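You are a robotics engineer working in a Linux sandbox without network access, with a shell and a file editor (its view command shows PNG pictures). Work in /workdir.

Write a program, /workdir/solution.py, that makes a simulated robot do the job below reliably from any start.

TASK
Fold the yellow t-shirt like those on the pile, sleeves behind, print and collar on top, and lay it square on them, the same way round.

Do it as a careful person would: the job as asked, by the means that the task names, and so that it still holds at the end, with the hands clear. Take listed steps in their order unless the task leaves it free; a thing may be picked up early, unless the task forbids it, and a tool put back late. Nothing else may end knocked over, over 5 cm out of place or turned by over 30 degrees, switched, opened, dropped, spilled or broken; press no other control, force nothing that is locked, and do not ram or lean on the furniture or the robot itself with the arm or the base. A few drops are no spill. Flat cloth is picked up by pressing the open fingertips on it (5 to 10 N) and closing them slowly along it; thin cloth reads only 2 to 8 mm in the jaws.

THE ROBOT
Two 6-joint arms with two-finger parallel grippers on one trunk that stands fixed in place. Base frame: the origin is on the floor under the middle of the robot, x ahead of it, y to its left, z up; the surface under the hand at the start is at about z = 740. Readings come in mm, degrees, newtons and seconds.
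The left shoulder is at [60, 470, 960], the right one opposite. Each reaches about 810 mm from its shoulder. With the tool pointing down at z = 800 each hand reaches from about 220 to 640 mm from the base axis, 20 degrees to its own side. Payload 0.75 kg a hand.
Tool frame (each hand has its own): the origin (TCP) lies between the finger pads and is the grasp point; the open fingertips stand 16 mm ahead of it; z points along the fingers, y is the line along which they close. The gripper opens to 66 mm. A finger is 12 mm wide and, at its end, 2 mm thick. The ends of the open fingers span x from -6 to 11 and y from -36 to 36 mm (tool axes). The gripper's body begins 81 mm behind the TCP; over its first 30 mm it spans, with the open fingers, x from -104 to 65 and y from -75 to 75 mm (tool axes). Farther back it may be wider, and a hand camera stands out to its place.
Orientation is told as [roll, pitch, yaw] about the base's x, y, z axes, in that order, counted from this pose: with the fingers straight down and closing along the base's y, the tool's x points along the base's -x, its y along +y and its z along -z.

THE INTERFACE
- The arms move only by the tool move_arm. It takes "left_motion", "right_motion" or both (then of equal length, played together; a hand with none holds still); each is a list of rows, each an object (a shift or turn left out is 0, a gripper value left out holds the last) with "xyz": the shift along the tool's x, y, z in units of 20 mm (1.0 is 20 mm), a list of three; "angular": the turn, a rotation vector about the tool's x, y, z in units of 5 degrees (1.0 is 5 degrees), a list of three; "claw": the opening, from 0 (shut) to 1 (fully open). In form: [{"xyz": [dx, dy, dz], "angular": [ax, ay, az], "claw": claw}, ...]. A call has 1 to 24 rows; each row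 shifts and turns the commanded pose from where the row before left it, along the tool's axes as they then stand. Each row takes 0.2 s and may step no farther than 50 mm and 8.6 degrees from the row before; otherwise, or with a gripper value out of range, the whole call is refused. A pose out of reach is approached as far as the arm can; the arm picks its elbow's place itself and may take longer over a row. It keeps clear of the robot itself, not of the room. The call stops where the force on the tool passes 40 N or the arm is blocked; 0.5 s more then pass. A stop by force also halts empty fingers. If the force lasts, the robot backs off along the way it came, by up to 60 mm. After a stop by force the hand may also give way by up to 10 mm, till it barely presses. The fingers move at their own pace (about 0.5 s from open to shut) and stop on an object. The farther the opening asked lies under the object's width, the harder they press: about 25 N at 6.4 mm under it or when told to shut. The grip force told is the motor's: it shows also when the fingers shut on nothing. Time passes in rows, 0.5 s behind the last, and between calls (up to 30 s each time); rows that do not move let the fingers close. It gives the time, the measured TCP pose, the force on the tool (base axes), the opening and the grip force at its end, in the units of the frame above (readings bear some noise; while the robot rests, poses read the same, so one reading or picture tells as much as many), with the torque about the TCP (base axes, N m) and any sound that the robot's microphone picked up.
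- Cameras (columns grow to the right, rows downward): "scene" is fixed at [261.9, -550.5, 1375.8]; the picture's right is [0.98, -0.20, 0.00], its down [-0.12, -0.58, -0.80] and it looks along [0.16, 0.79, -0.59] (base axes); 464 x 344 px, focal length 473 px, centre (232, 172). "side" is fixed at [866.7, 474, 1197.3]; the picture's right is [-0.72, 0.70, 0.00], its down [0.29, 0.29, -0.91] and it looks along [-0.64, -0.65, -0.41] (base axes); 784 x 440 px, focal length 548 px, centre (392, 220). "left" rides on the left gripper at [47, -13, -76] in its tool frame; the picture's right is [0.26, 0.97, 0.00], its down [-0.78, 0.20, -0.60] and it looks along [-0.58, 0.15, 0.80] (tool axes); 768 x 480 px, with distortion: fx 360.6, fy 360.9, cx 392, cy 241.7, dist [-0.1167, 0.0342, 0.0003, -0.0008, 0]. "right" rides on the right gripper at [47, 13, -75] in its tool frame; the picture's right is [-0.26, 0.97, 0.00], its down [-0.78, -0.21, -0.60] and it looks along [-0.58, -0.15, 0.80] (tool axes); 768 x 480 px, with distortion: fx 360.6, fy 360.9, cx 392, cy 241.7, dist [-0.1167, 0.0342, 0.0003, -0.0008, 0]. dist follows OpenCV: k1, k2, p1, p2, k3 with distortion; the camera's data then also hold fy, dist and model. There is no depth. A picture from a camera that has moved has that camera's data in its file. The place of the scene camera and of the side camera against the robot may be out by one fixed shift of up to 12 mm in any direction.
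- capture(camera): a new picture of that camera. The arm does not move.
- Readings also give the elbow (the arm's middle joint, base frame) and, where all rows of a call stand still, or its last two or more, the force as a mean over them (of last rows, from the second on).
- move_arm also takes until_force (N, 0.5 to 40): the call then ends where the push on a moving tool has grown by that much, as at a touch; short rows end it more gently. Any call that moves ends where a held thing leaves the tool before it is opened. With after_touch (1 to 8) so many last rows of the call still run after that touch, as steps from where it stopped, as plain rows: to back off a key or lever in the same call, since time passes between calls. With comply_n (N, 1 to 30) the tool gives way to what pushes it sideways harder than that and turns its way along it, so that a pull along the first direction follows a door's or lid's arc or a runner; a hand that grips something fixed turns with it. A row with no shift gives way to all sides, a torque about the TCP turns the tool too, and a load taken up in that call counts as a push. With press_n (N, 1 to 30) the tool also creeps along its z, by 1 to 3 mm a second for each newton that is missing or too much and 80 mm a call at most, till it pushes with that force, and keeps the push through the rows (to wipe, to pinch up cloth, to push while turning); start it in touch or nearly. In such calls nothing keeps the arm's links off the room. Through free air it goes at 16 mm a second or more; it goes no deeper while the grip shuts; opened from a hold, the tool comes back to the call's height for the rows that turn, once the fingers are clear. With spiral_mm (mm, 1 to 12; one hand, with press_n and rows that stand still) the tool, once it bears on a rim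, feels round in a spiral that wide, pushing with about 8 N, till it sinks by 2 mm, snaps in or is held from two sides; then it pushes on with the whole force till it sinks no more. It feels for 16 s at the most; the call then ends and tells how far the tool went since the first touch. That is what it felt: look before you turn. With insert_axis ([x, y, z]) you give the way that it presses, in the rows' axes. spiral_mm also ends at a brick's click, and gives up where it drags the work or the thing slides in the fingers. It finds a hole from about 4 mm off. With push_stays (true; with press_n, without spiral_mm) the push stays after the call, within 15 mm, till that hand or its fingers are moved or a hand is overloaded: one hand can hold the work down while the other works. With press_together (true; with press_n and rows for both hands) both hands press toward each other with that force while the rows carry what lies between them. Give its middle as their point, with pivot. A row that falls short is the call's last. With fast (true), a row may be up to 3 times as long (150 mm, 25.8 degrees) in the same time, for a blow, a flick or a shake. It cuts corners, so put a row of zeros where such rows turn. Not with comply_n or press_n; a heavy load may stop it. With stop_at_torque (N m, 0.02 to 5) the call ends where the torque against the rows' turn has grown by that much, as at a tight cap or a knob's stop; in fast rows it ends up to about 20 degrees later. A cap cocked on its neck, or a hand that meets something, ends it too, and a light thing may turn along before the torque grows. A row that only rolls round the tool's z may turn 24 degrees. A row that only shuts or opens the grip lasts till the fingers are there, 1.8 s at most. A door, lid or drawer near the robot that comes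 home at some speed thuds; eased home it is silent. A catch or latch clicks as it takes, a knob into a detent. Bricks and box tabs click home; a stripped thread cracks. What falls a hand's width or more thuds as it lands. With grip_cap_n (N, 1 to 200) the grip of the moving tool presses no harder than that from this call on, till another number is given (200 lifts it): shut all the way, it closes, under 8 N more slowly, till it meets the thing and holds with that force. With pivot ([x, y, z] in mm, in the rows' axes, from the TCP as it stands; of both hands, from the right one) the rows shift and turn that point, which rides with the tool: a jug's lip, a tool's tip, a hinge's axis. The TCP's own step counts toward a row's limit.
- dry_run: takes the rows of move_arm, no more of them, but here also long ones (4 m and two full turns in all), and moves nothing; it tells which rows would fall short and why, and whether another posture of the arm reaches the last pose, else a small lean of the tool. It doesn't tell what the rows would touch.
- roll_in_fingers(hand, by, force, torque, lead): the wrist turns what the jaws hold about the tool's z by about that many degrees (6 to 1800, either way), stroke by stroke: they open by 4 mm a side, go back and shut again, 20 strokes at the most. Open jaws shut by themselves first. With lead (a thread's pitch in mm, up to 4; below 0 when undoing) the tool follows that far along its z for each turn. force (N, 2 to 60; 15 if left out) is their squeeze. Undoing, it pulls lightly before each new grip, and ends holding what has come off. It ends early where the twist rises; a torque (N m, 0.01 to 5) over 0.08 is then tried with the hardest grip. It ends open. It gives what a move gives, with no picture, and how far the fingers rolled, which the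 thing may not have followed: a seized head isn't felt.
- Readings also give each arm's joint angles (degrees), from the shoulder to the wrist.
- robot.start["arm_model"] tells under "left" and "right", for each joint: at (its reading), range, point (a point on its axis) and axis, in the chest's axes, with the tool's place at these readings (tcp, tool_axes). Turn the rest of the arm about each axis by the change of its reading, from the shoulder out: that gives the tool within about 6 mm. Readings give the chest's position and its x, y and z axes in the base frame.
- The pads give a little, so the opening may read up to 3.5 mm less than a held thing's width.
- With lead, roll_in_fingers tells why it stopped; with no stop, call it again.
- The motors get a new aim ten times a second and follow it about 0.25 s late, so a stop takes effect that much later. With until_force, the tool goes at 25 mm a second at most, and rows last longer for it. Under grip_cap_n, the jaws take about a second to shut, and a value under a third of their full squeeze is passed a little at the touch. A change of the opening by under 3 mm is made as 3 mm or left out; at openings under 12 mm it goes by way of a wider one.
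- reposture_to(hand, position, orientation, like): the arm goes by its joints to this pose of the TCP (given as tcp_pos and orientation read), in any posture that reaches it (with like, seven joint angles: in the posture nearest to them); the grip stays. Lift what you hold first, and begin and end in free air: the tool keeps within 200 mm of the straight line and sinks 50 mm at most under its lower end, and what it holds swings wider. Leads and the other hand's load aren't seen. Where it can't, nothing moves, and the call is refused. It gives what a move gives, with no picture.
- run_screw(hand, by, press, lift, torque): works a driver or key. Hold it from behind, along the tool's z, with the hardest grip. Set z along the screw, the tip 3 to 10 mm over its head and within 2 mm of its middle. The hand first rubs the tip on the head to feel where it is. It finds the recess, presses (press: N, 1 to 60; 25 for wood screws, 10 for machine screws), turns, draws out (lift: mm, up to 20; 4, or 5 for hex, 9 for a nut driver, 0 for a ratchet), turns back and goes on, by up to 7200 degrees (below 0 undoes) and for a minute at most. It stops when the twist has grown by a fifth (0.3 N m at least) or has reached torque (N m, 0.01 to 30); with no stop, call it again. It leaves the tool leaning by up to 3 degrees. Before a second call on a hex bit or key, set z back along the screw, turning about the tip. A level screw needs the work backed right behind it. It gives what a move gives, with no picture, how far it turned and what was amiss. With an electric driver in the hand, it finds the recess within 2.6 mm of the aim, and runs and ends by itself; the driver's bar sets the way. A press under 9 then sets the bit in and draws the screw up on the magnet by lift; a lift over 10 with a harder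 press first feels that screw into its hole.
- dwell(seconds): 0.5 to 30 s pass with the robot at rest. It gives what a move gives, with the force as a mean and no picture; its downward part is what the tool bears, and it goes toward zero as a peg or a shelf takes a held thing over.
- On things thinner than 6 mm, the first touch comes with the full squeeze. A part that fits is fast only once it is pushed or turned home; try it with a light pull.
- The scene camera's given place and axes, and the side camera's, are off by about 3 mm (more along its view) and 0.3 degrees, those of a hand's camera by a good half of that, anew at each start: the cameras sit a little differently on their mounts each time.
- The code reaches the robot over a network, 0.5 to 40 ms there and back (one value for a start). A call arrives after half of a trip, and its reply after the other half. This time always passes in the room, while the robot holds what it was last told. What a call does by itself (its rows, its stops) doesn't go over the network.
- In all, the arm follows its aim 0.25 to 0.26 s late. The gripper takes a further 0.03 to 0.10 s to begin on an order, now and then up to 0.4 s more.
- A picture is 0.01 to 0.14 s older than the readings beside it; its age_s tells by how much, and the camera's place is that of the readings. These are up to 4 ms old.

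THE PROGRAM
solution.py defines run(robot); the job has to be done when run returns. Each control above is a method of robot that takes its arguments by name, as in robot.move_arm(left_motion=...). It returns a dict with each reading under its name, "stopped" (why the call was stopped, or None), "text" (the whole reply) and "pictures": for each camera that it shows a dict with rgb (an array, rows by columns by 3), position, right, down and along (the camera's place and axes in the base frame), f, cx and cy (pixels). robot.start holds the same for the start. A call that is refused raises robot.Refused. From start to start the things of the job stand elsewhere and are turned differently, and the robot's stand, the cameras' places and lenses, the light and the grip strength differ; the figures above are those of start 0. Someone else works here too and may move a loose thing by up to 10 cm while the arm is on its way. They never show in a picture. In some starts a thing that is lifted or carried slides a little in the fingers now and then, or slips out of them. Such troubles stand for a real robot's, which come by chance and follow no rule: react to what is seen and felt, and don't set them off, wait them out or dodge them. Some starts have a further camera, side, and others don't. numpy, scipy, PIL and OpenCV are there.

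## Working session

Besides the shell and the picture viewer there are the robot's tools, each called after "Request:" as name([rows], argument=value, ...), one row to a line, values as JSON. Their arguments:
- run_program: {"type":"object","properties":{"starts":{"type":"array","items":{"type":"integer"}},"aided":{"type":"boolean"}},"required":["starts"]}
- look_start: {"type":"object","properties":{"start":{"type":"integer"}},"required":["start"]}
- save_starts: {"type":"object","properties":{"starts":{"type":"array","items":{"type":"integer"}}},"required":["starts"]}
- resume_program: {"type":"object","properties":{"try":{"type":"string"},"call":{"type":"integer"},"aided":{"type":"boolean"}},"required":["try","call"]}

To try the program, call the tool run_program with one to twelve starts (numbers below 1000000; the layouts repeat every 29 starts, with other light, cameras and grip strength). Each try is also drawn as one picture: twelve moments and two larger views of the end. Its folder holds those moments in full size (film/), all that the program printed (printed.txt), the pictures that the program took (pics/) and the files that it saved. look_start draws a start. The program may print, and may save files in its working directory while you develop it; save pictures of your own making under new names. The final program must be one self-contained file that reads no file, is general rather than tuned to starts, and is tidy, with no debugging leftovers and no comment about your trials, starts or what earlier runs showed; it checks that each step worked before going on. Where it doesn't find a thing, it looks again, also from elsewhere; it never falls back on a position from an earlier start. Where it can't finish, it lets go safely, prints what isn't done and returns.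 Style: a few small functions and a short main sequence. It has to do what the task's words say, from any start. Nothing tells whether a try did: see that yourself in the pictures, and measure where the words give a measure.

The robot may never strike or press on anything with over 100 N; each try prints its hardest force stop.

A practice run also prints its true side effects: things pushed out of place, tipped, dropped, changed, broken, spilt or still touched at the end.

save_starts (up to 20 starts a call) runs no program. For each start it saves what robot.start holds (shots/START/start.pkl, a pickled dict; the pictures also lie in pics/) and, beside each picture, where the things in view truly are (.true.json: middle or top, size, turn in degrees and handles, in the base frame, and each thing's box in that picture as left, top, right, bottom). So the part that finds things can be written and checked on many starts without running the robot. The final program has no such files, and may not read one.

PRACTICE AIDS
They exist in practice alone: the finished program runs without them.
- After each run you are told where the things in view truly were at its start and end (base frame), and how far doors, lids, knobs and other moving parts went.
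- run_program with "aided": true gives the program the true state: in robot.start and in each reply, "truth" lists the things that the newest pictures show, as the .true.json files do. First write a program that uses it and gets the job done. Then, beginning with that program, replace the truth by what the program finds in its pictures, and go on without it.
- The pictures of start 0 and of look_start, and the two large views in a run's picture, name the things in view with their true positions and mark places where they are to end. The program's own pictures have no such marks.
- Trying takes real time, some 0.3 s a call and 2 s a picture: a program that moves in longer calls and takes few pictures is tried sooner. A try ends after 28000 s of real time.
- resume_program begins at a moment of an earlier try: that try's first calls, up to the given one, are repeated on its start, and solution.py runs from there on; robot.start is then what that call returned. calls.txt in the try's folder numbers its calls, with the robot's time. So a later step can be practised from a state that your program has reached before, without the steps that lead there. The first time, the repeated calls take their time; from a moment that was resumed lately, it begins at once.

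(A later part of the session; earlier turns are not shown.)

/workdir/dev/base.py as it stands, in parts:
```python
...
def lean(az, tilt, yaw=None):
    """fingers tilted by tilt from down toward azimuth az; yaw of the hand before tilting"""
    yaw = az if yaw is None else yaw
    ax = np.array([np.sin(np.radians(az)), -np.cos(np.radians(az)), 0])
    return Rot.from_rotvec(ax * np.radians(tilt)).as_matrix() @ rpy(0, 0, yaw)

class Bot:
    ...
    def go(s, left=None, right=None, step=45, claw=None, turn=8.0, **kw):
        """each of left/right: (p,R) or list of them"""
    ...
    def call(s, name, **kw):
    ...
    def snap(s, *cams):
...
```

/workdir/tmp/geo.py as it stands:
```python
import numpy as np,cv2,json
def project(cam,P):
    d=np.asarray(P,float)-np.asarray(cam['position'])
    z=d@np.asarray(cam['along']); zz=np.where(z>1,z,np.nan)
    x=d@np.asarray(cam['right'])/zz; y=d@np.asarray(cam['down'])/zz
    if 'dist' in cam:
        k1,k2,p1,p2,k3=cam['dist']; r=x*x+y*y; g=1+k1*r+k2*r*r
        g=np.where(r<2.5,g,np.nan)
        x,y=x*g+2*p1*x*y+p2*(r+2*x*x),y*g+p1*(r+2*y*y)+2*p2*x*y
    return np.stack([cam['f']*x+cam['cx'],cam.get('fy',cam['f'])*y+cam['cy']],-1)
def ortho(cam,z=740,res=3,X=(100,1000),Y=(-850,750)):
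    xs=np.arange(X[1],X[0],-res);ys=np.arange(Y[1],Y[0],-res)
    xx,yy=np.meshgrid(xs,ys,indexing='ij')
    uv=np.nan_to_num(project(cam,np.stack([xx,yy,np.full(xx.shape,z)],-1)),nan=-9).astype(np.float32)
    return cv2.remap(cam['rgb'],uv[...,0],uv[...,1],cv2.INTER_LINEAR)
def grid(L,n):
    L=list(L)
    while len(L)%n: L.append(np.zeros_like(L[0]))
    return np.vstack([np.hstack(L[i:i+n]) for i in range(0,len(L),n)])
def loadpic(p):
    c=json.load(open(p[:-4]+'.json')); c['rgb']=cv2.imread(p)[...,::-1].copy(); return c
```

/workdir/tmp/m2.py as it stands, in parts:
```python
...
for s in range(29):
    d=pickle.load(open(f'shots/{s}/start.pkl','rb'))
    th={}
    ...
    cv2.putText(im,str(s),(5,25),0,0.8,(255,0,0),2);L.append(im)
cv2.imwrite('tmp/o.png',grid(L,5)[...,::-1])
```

```bash
cd /workdir/runs/004_start1; ls . pics film; cut -c1-260 printed.txt | head -70; cat calls.txt | cut -c1-200
```

```text
.:
calls.txt
film
film.png
pics
printed.txt
solution.py

film:
00_0s.png
01_0s.png
02_5s.png
03_5s.png
04_5s.png
05_11s.png
06_11s.png
07_15s.png
08_15s.png
09_15s.png
10_15s.png
11_15s.png

pics:
000_left.json
000_left.png
000_right.json
000_right.png
000_scene.json
000_scene.png
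000_side.json
000_side.png
002_left.json
002_left.png
003_right.json
003_right.png
005_left.json
005_left.png
010_left.json
010_left.png
012_left.json
012_left.png
013_right.json
013_right.png
014_side.json
014_side.png
015_scene.json
015_scene.png
['Refused', 'start']
dict_keys(['stopped', 'text', 't', 'left_tcp_pos', 'left_orientation', 'left_force', 'left_moment', 'left_gripper_width', 'left_gripper_force', 'left_joint angles', 'left_elbow', 'right_tcp_pos', 'right_orientation', 'right_force', 'right_moment', 'right_gripp
[move_arm real 4.0 t=1.6] stop=None
    left cmd [ 300.  300. 1150.] [-0. 25.  0.] is [301.2, 297.1, 1144.2] [0.4, 25.2, -0.4] F [-0.3, 0.1, -3.5] w 0.0 25.4
    right cmd [ 380. -260. 1000.] [-0. 25. -0.] is [378.0, -260.8, 997.8] [0.4, 25.3, -0.2] F [-6.1, -2.4, -1.9] w 0.0 26.1
t: 1.6
left_tcp_pos: [301.2, 297.1, 1144.2]
left_orientation: [0.4, 25.2, -0.4]
left_force: [-0.3, 0.1, -3.5]
left_moment: [0.01, -0.06, -0.09]
left_gripper_width: 0.0
left_gripper_force: 25.4
left_joint angles: [28.2, 3.6, 0.0, 73.1, 13.7, 125.4, 33.4]
left_elbow: [128.9, 433.2, 1255.8]
right_tcp_pos: [378.0, -260.8, 997.8]
right_orientation: [0.4, 25.3, -0.2]
right_force: [-6.1, -2.4, -1.9]
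right_moment: [-0.05, -0.06, -0.07]
right_gripper_width: 0.0
right_gripper_force: 26.1
right_joint angles: [27.2, 19.6, 0.0, 78.9, 12.1, 103.8, 28.0]
right_elbow: [199.0, -398.0, 1223.0]
left joints allow a turn about the tool's z of: [200.0, -140.0]
right joints allow a turn about the tool's z of: [140.0, -200.0]
chest position: [0.0, 0.0, 959.8]
chest axes: [[1.0, 0.0, 0.0], [0.0, 1.0, 0.0], [0.0, 0.0, 1.0]] ['stopped', 'text', 't', 'left_tcp_pos', 'left_orientation', 'left_force', 'left_moment', 'left_gripper_width', 'left_gripper_force', 'left_joint angles', 'left_elbow', 'right_tcp_pos', 'right_ori
[capture left real 1.9] [{'name': 'yellow t-shirt', 'centre': [458.0, 349.0, 777.0], 'corners': [[364.0, 345.0, 775.0], [443.0, 241.0, 749.0], [566.0, 323.0, 755.0], [426.0, 439.0, 795.0]], 'top_z': 847.0, 'own_corners': [[438.0, 392.0, 741.0], [469.0, 352.0, 
[capture right real 1.8] [{'name': 'yellow t-shirt', 'centre': [458.0, 349.0, 777.0], 'corners': [[364.0, 345.0, 775.0], [443.0, 241.0, 749.0], [566.0, 323.0, 755.0], [426.0, 439.0, 795.0]], 'top_z': 847.0, 'own_corners': [[438.0, 392.0, 741.0], [469.0, 352.0,
[move_arm real 3.0 t=3.6] stop=None
    left cmd [458. 349. 900.] [-0.  0.  0.] is [458.8, 345.3, 906.3] [-0.4, -0.5, 0.1] F [0.7, -0.5, 1.9] w 65.8 0.1
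[capture left real 1.8] [{'name': 'yellow t-shirt', 'centre': [458.0, 349.0, 777.0], 'corners': [[364.0, 345.0, 775.0], [443.0, 241.0, 749.0], [566.0, 323.0, 755.0], [426.0, 439.0, 795.0]], 'top_z': 847.0, 'own_corners': [[438.0, 392.0, 741.0], [469.0, 352.0, 
[move_arm real 16.3 t=5.1] stop=None
    left cmd [458. 349. 815.] [ 0.  0. -0.] is [460.8, 345.0, 821.1] [-0.4, -0.8, 0.1] F [0.9, -0.5, 2.3] w 65.8 0.1
[move_arm real 95.6 t=11.1] stop=None
    left cmd [458. 349. 815.] [ 0.  0. -0.] is [458.5, 345.7, 818.2] [-0.3, -0.2, 0.0] F [-2.3, 0.7, 1.9] w 7.0 18.0
[capture left real 2.9] [{'name': 'yellow t-shirt', 'centre': [456.0, 347.0, 772.0], 'corners': [[363.0, 360.0, 773.0], [463.0, 233.0, 746.0], [567.0, 326.0, 755.0], [432.0, 436.0, 745.0]], 'top_z': 834.0, 'own_corners': [[438.0, 392.0, 741.0], [469.0, 352.0, 
[move_arm real 54.4 t=14.6] stop=None
    left cmd [ 420.  150. 1250.] [ -0. -30.   0.] is [421.6, 160.4, 1232.6] [0.0, -28.8, 0.3] F [-0.2, 1.2, 0.5] w 7.0 17.6
    right cmd [ 350. -250. 1050.] [  0. -55.  80.] is [349.4, -249.2, 1052.4] [0.4, -55.4, 79.7] F [3.1, 1.0, 1.5] w 0.0 25.4
[capture left real 2.4] [{'name': 'yellow t-shirt', 'centre': [413.0, 159.0, 1051.0], 'corners': [[336.0, 127.0, 952.0], [411.0, 83.0, 1113.0], [498.0, 146.0, 1097.0], [396.0, 253.0, 900.0]], 'top_z': 1251.0, 'own_corners': [[411.0, 195.0, 790.0], [376.0, 124.
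[capture right real 2.9] [{'name': 'yellow t-shirt', 'centre': [413.0, 159.0, 1051.0], 'corners': [[335.0, 128.0, 952.0], [406.0, 84.0, 1103.0], [498.0, 145.0, 1097.0], [399.0, 254.0, 900.0]], 'top_z': 1251.0, 'own_corners': [[412.0, 197.0, 790.0], [375.0, 125
[capture side real 1.8] [{'name': 'yellow t-shirt', 'centre': [413.0, 160.0, 1051.0], 'corners': [[335.0, 129.0, 952.0], [405.0, 84.0, 1103.0], [499.0, 145.0, 1098.0], [402.0, 256.0, 900.0]], 'top_z': 1251.0, 'own_corners': [[413.0, 198.0, 790.0], [375.0, 127.
[capture scene real 1.6] [{'name': 'yellow t-shirt', 'centre': [413.0, 161.0, 1051.0], 'corners': [[335.0, 132.0, 952.0], [405.0, 85.0, 1103.0], [499.0, 146.0, 1098.0], [406.0, 257.0, 901.0]], 'top_z': 1251.0, 'own_corners': [[415.0, 199.0, 791.0], [374.0, 129
t: 14.6
left_tcp_pos: [421.6, 160.4, 1232.6]
left_orientation: [0.0, -28.8, 0.3]
left_force: [-0.2, 1.2, 0.5]
left_moment: [-0.04, 0.1, 0.03]
left_gripper_width: 7.0
left_gripper_force: 17.6
left_joint angles: [49.4, 30.6, 0.0, 12.4, -23.9, 115.5, 35.1]
left_elbow: [193.1, 315.0, 1187.9]
left hand out of reach, approached as far as the arm can: row 14 (row 14: the arm is stretched; short by 23.0 mm and 1.0 degrees)
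right_tcp_pos: [349.4, -249.2, 1052.4]
right_orientation: [0.4, -55.4, 79.7]
right_force: [3.1, 1.0, 1.5]
right_moment: [-0.09, 0.01, -0.06]
right_gripper_width: 0.0
right_gripper_force: 25.4
right_joint angles: [12.6, -14.0, 0.0, 123.4, 60.4, 61.0, -94.3]
right_elbow: [45.0, -473.0, 1265.0]
left joints allow a turn about the tool's z of: [210.0, -140.0]
right joints allow a turn about the tool's z of: [270.0, -80.0]
chest position: [0.0, 0.0, 959.8]
chest axes: [[1.0, 0.0, 0.0], [0.0, 1.0, 0.0], [0.0, 0.0, 1.0]]
1 1.6 s move_arm
2 1.6 s capture
3 1.6 s capture
4 3.6 s move_arm
5 3.6 s capture
6 5.1 s move_arm
7 11.1 s move_arm
8 11.1 s capture
9 14.6 s move_arm
10 14.6 s capture
11 14.7 s capture
12 14.7 s capture
13 14.7 s capture
```

View /workdir/runs/004_start1/film.png

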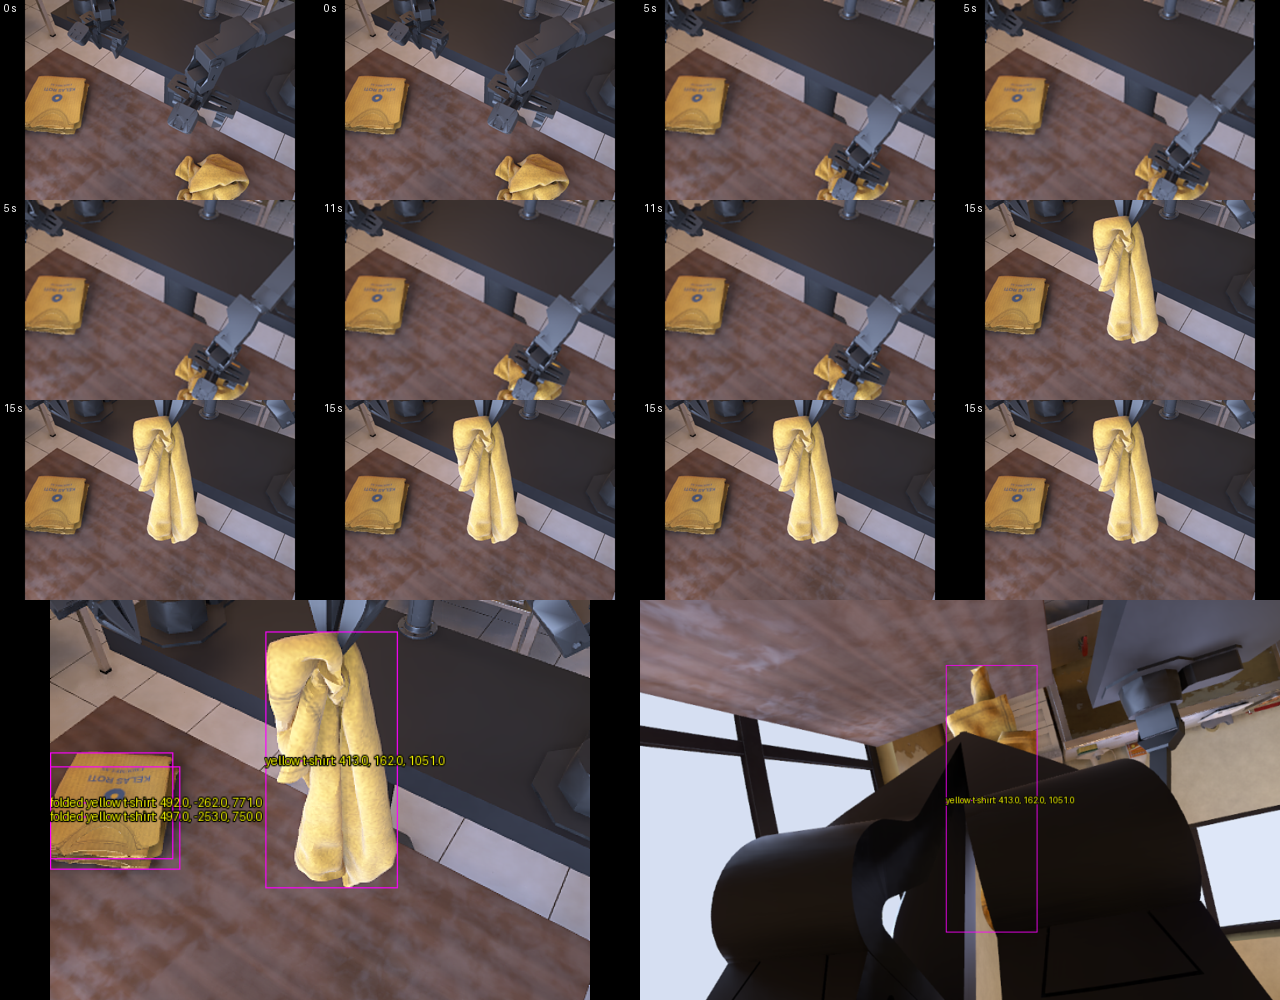

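```bash
cd /workdir/runs/004_start1; python3 - <<'E'
import sys; sys.path.insert(0,'/workdir/tmp')
from geo import *
L=[cv2.resize(cv2.imread(f'pics/{n}.png'),(768,480)) for n in ('002_left','003_right','005_left','010_left','012_left','014_side')]
cv2.imwrite('/workdir/tmp/a.png',grid(L,2))
E
```

```text
(no output)
```

View /workdir/tmp/a.png

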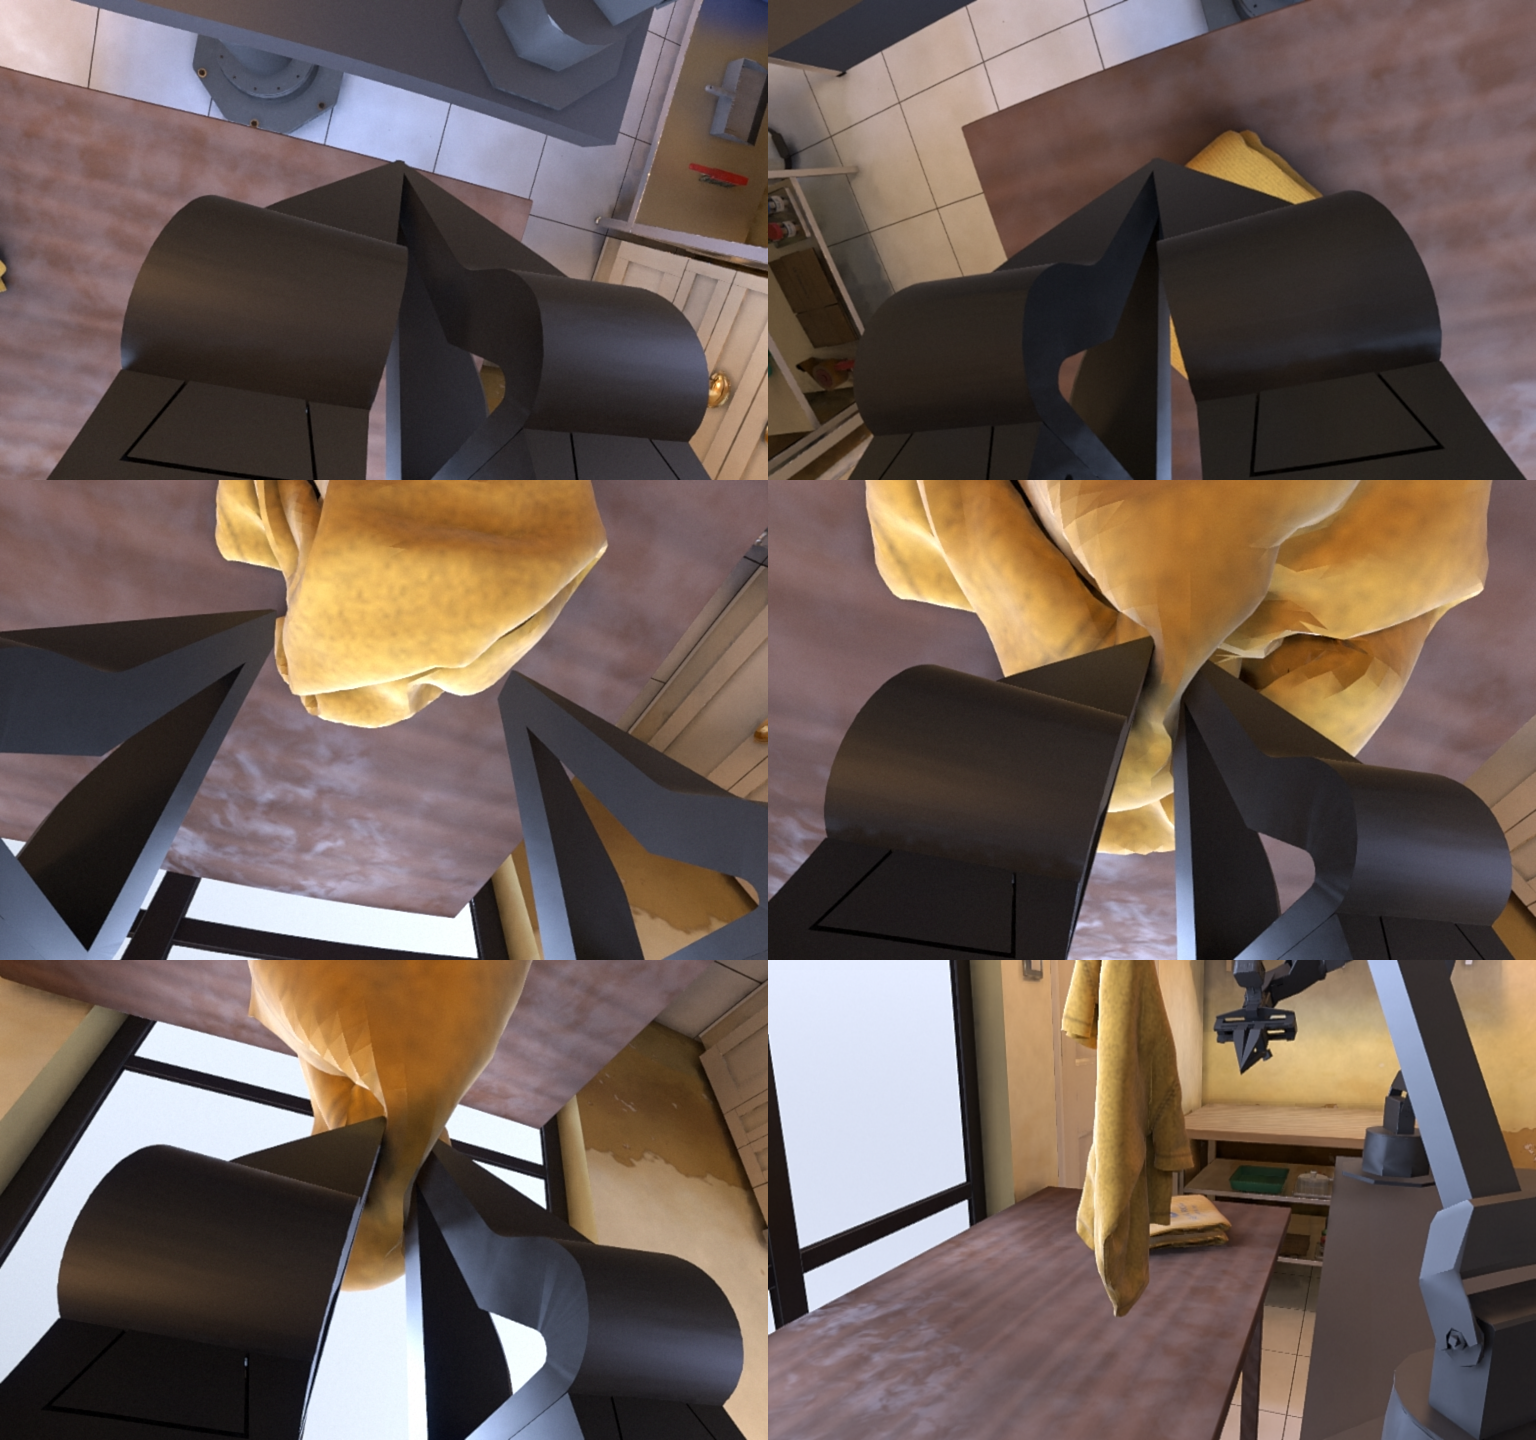

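```bash
cd /workdir/runs/004_start1; sed -n 2p printed.txt; grep "^chest axes" printed.txt | head -1; cd /workdir; cat > tmp/m3.py <<'E'
import pickle,glob,sys
sys.path.insert(0,'tmp')
from geo import *
L=[]
for s in (1,7):
    d=pickle.load(open(f'shots/{s}/start.pkl','rb'))
    P=d.get('pictures',d)
    for c in ('left','right','scene'):
        im=ortho(P[c],res=2.5)
        lab=cv2.cvtColor(im,cv2.COLOR_RGB2LAB).astype(np.float32)
        f=im.astype(np.float32)+4; g=np.log(f[...,0]/f[...,2]); g=cv2.GaussianBlur(g,(0,0),1.2)-cv2.GaussianBlur(g,(0,0),10)
        h=np.log(f.sum(-1)); h=cv2.GaussianBlur(h,(0,0),1.2)-cv2.GaussianBlur(h,(0,0),10)
        L+= [im, np.repeat(np.clip(128+g*1500,0,255).astype(np.uint8)[...,None],3,-1), np.repeat(np.clip(128+h*1500,0,255).astype(np.uint8)[...,None],3,-1)]
cv2.imwrite('tmp/o.png',grid(L[:9],3)[...,::-1])
E
python3 tmp/m3.py
```

```text
dict_keys(['stopped', 'text', 't', 'left_tcp_pos', 'left_orientation', 'left_force', 'left_moment', 'left_gripper_width', 'left_gripper_force', 'left_joint angles', 'left_elbow', 'right_tcp_pos', 'right_orientation', 'right_force', 'right_moment', 'right_gripper_width', 'right_gripper_force', 'right_joint angles', 'right_elbow', 'chest position', 'chest axes', 'truth', 'pictures', 'arm_model'])
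chest axes: [[1.0, 0.0, 0.0], [0.0, 1.0, 0.0], [0.0, 0.0, 1.0]] ['stopped', 'text', 't', 'left_tcp_pos', 'left_orientation', 'left_force', 'left_moment', 'left_gripper_width', 'left_gripper_force', 'left_joint angles', 'left_elbow', 'right_tcp_pos', 'right_orientation', 'right_force', 'right_moment', 'right_gripper_width', 'right_gripper_force', 'right_joint angles', 'right_elbow', "left joints allow a turn about the tool's z of", "right joints allow a turn about the tool's z of", 'chest position', 'chest axes', 'truth', 'pictures'] []
```

View /workdir/tmp/o.png

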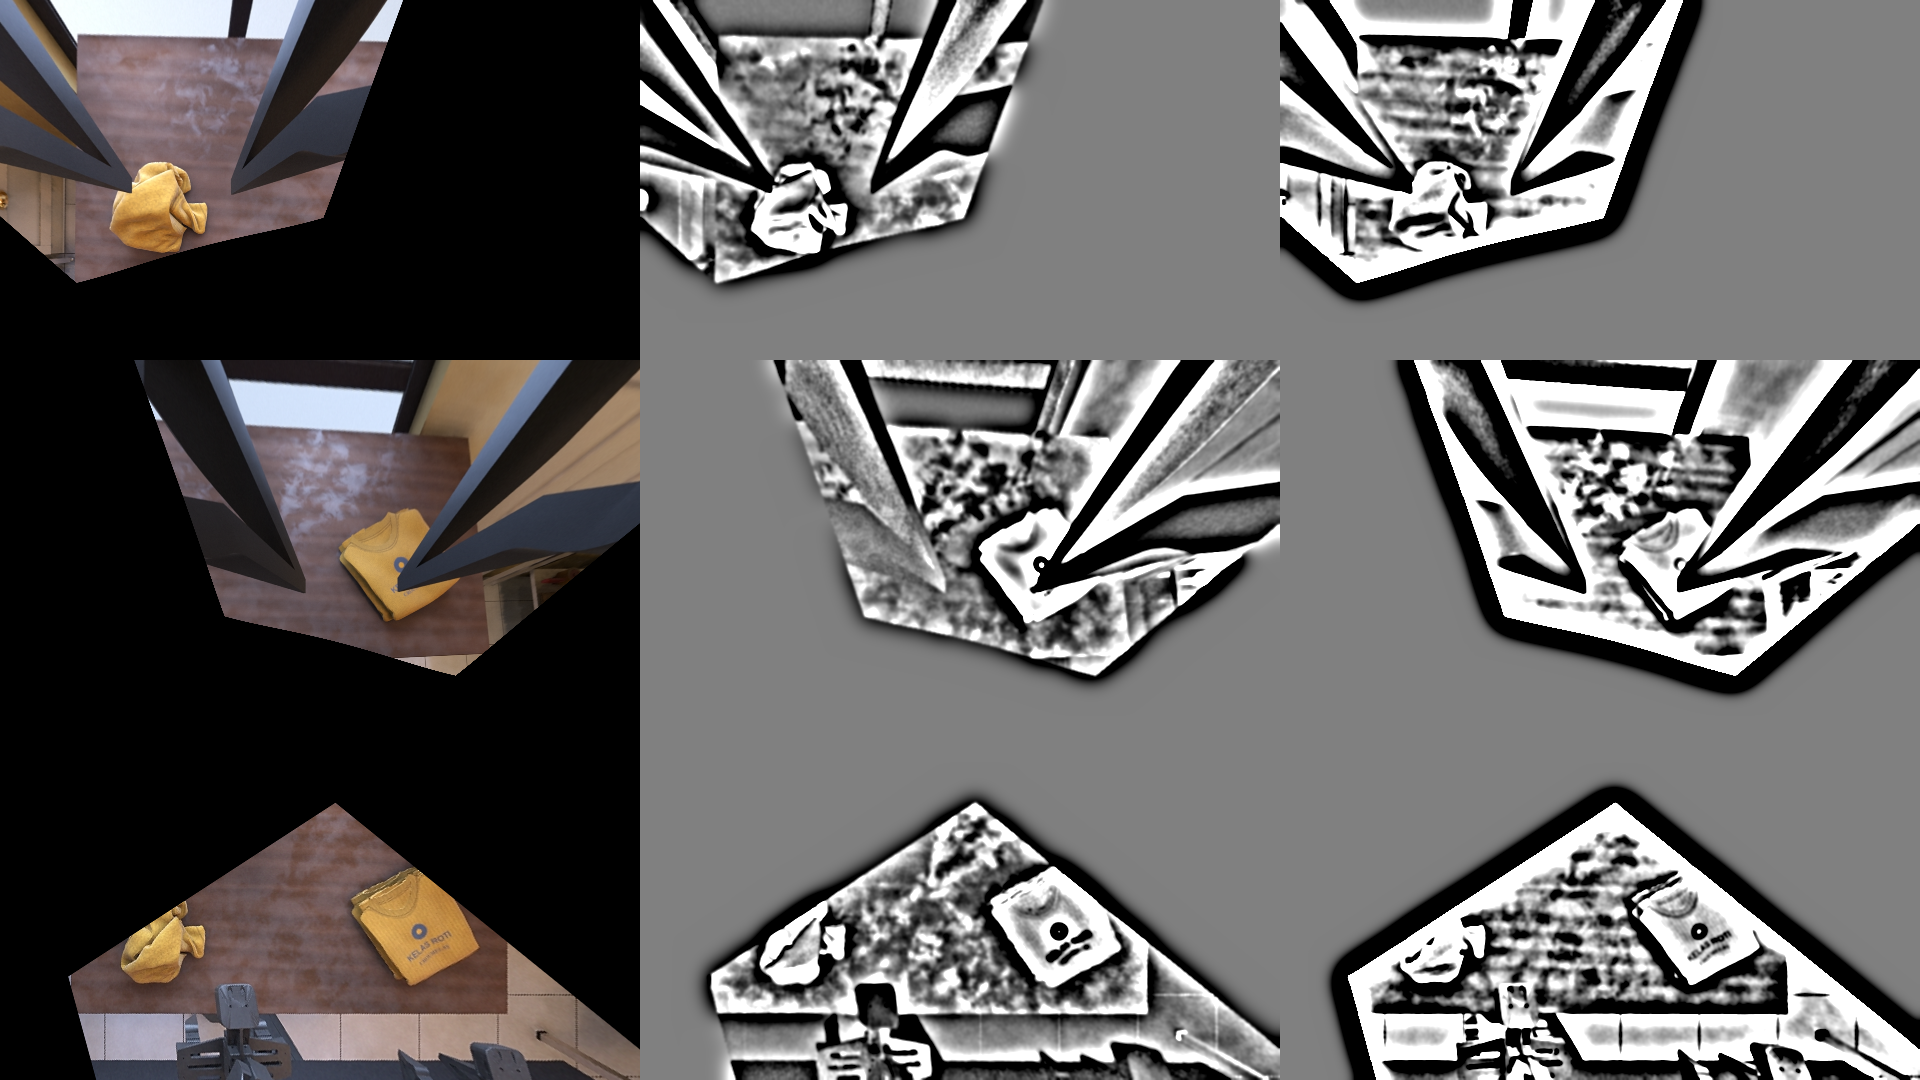

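```bash
cd /workdir; cat > dev/e2.py <<'E'
def run(robot):
    print('T0', time.time())
    b = Bot(robot)
    th = {t['name']: t for t in robot.start['truth']}
    c = np.array(th['yellow t-shirt']['centre'])
    M = np.array([1, -1, 1])
    for p, (az, tilt, yaw) in [([330, 330, 1250], (-30, 0, -30)), ([330, 200, 1150], (-50, 10, 0)), ([450, 300, 1150], (0, -15, 0)), ([300, 200, 1000], (-45, 25, -45))]:
        b.go(left=(p, lean(az, tilt, yaw)), right=(p * M, lean(-az, tilt, -yaw)))
        b.snap('left', 'right')
    b.go(left=([400, 400, 1100], lean(0, 0)), right=([420, -60, 900], lean(45, 0)))
    for R, p in ((lean(45, 0), [400, -40]), (lean(45, 35), [560, -20])):
        b.go(right=(p + [790], R))
        b.snap('right')
        for z in (762, 754, 746, 738):
            b.go(right=(p + [z], R))
        b.snap('right', 'scene')
        b.go(right=(p + [790], R))
    b.go(right=([560, -20, 765], R))
    b.call('move_arm', right_motion=[{}], press_n=6)
    b.call('move_arm', right_motion=[{'claw': c} for c in (.75, .5, .25, 0)], press_n=6)
    print(b.last['text'])
    print('T1', time.time())
E
cat dev/base.py dev/e2.py > solution.py
```

```text
(no output)
```

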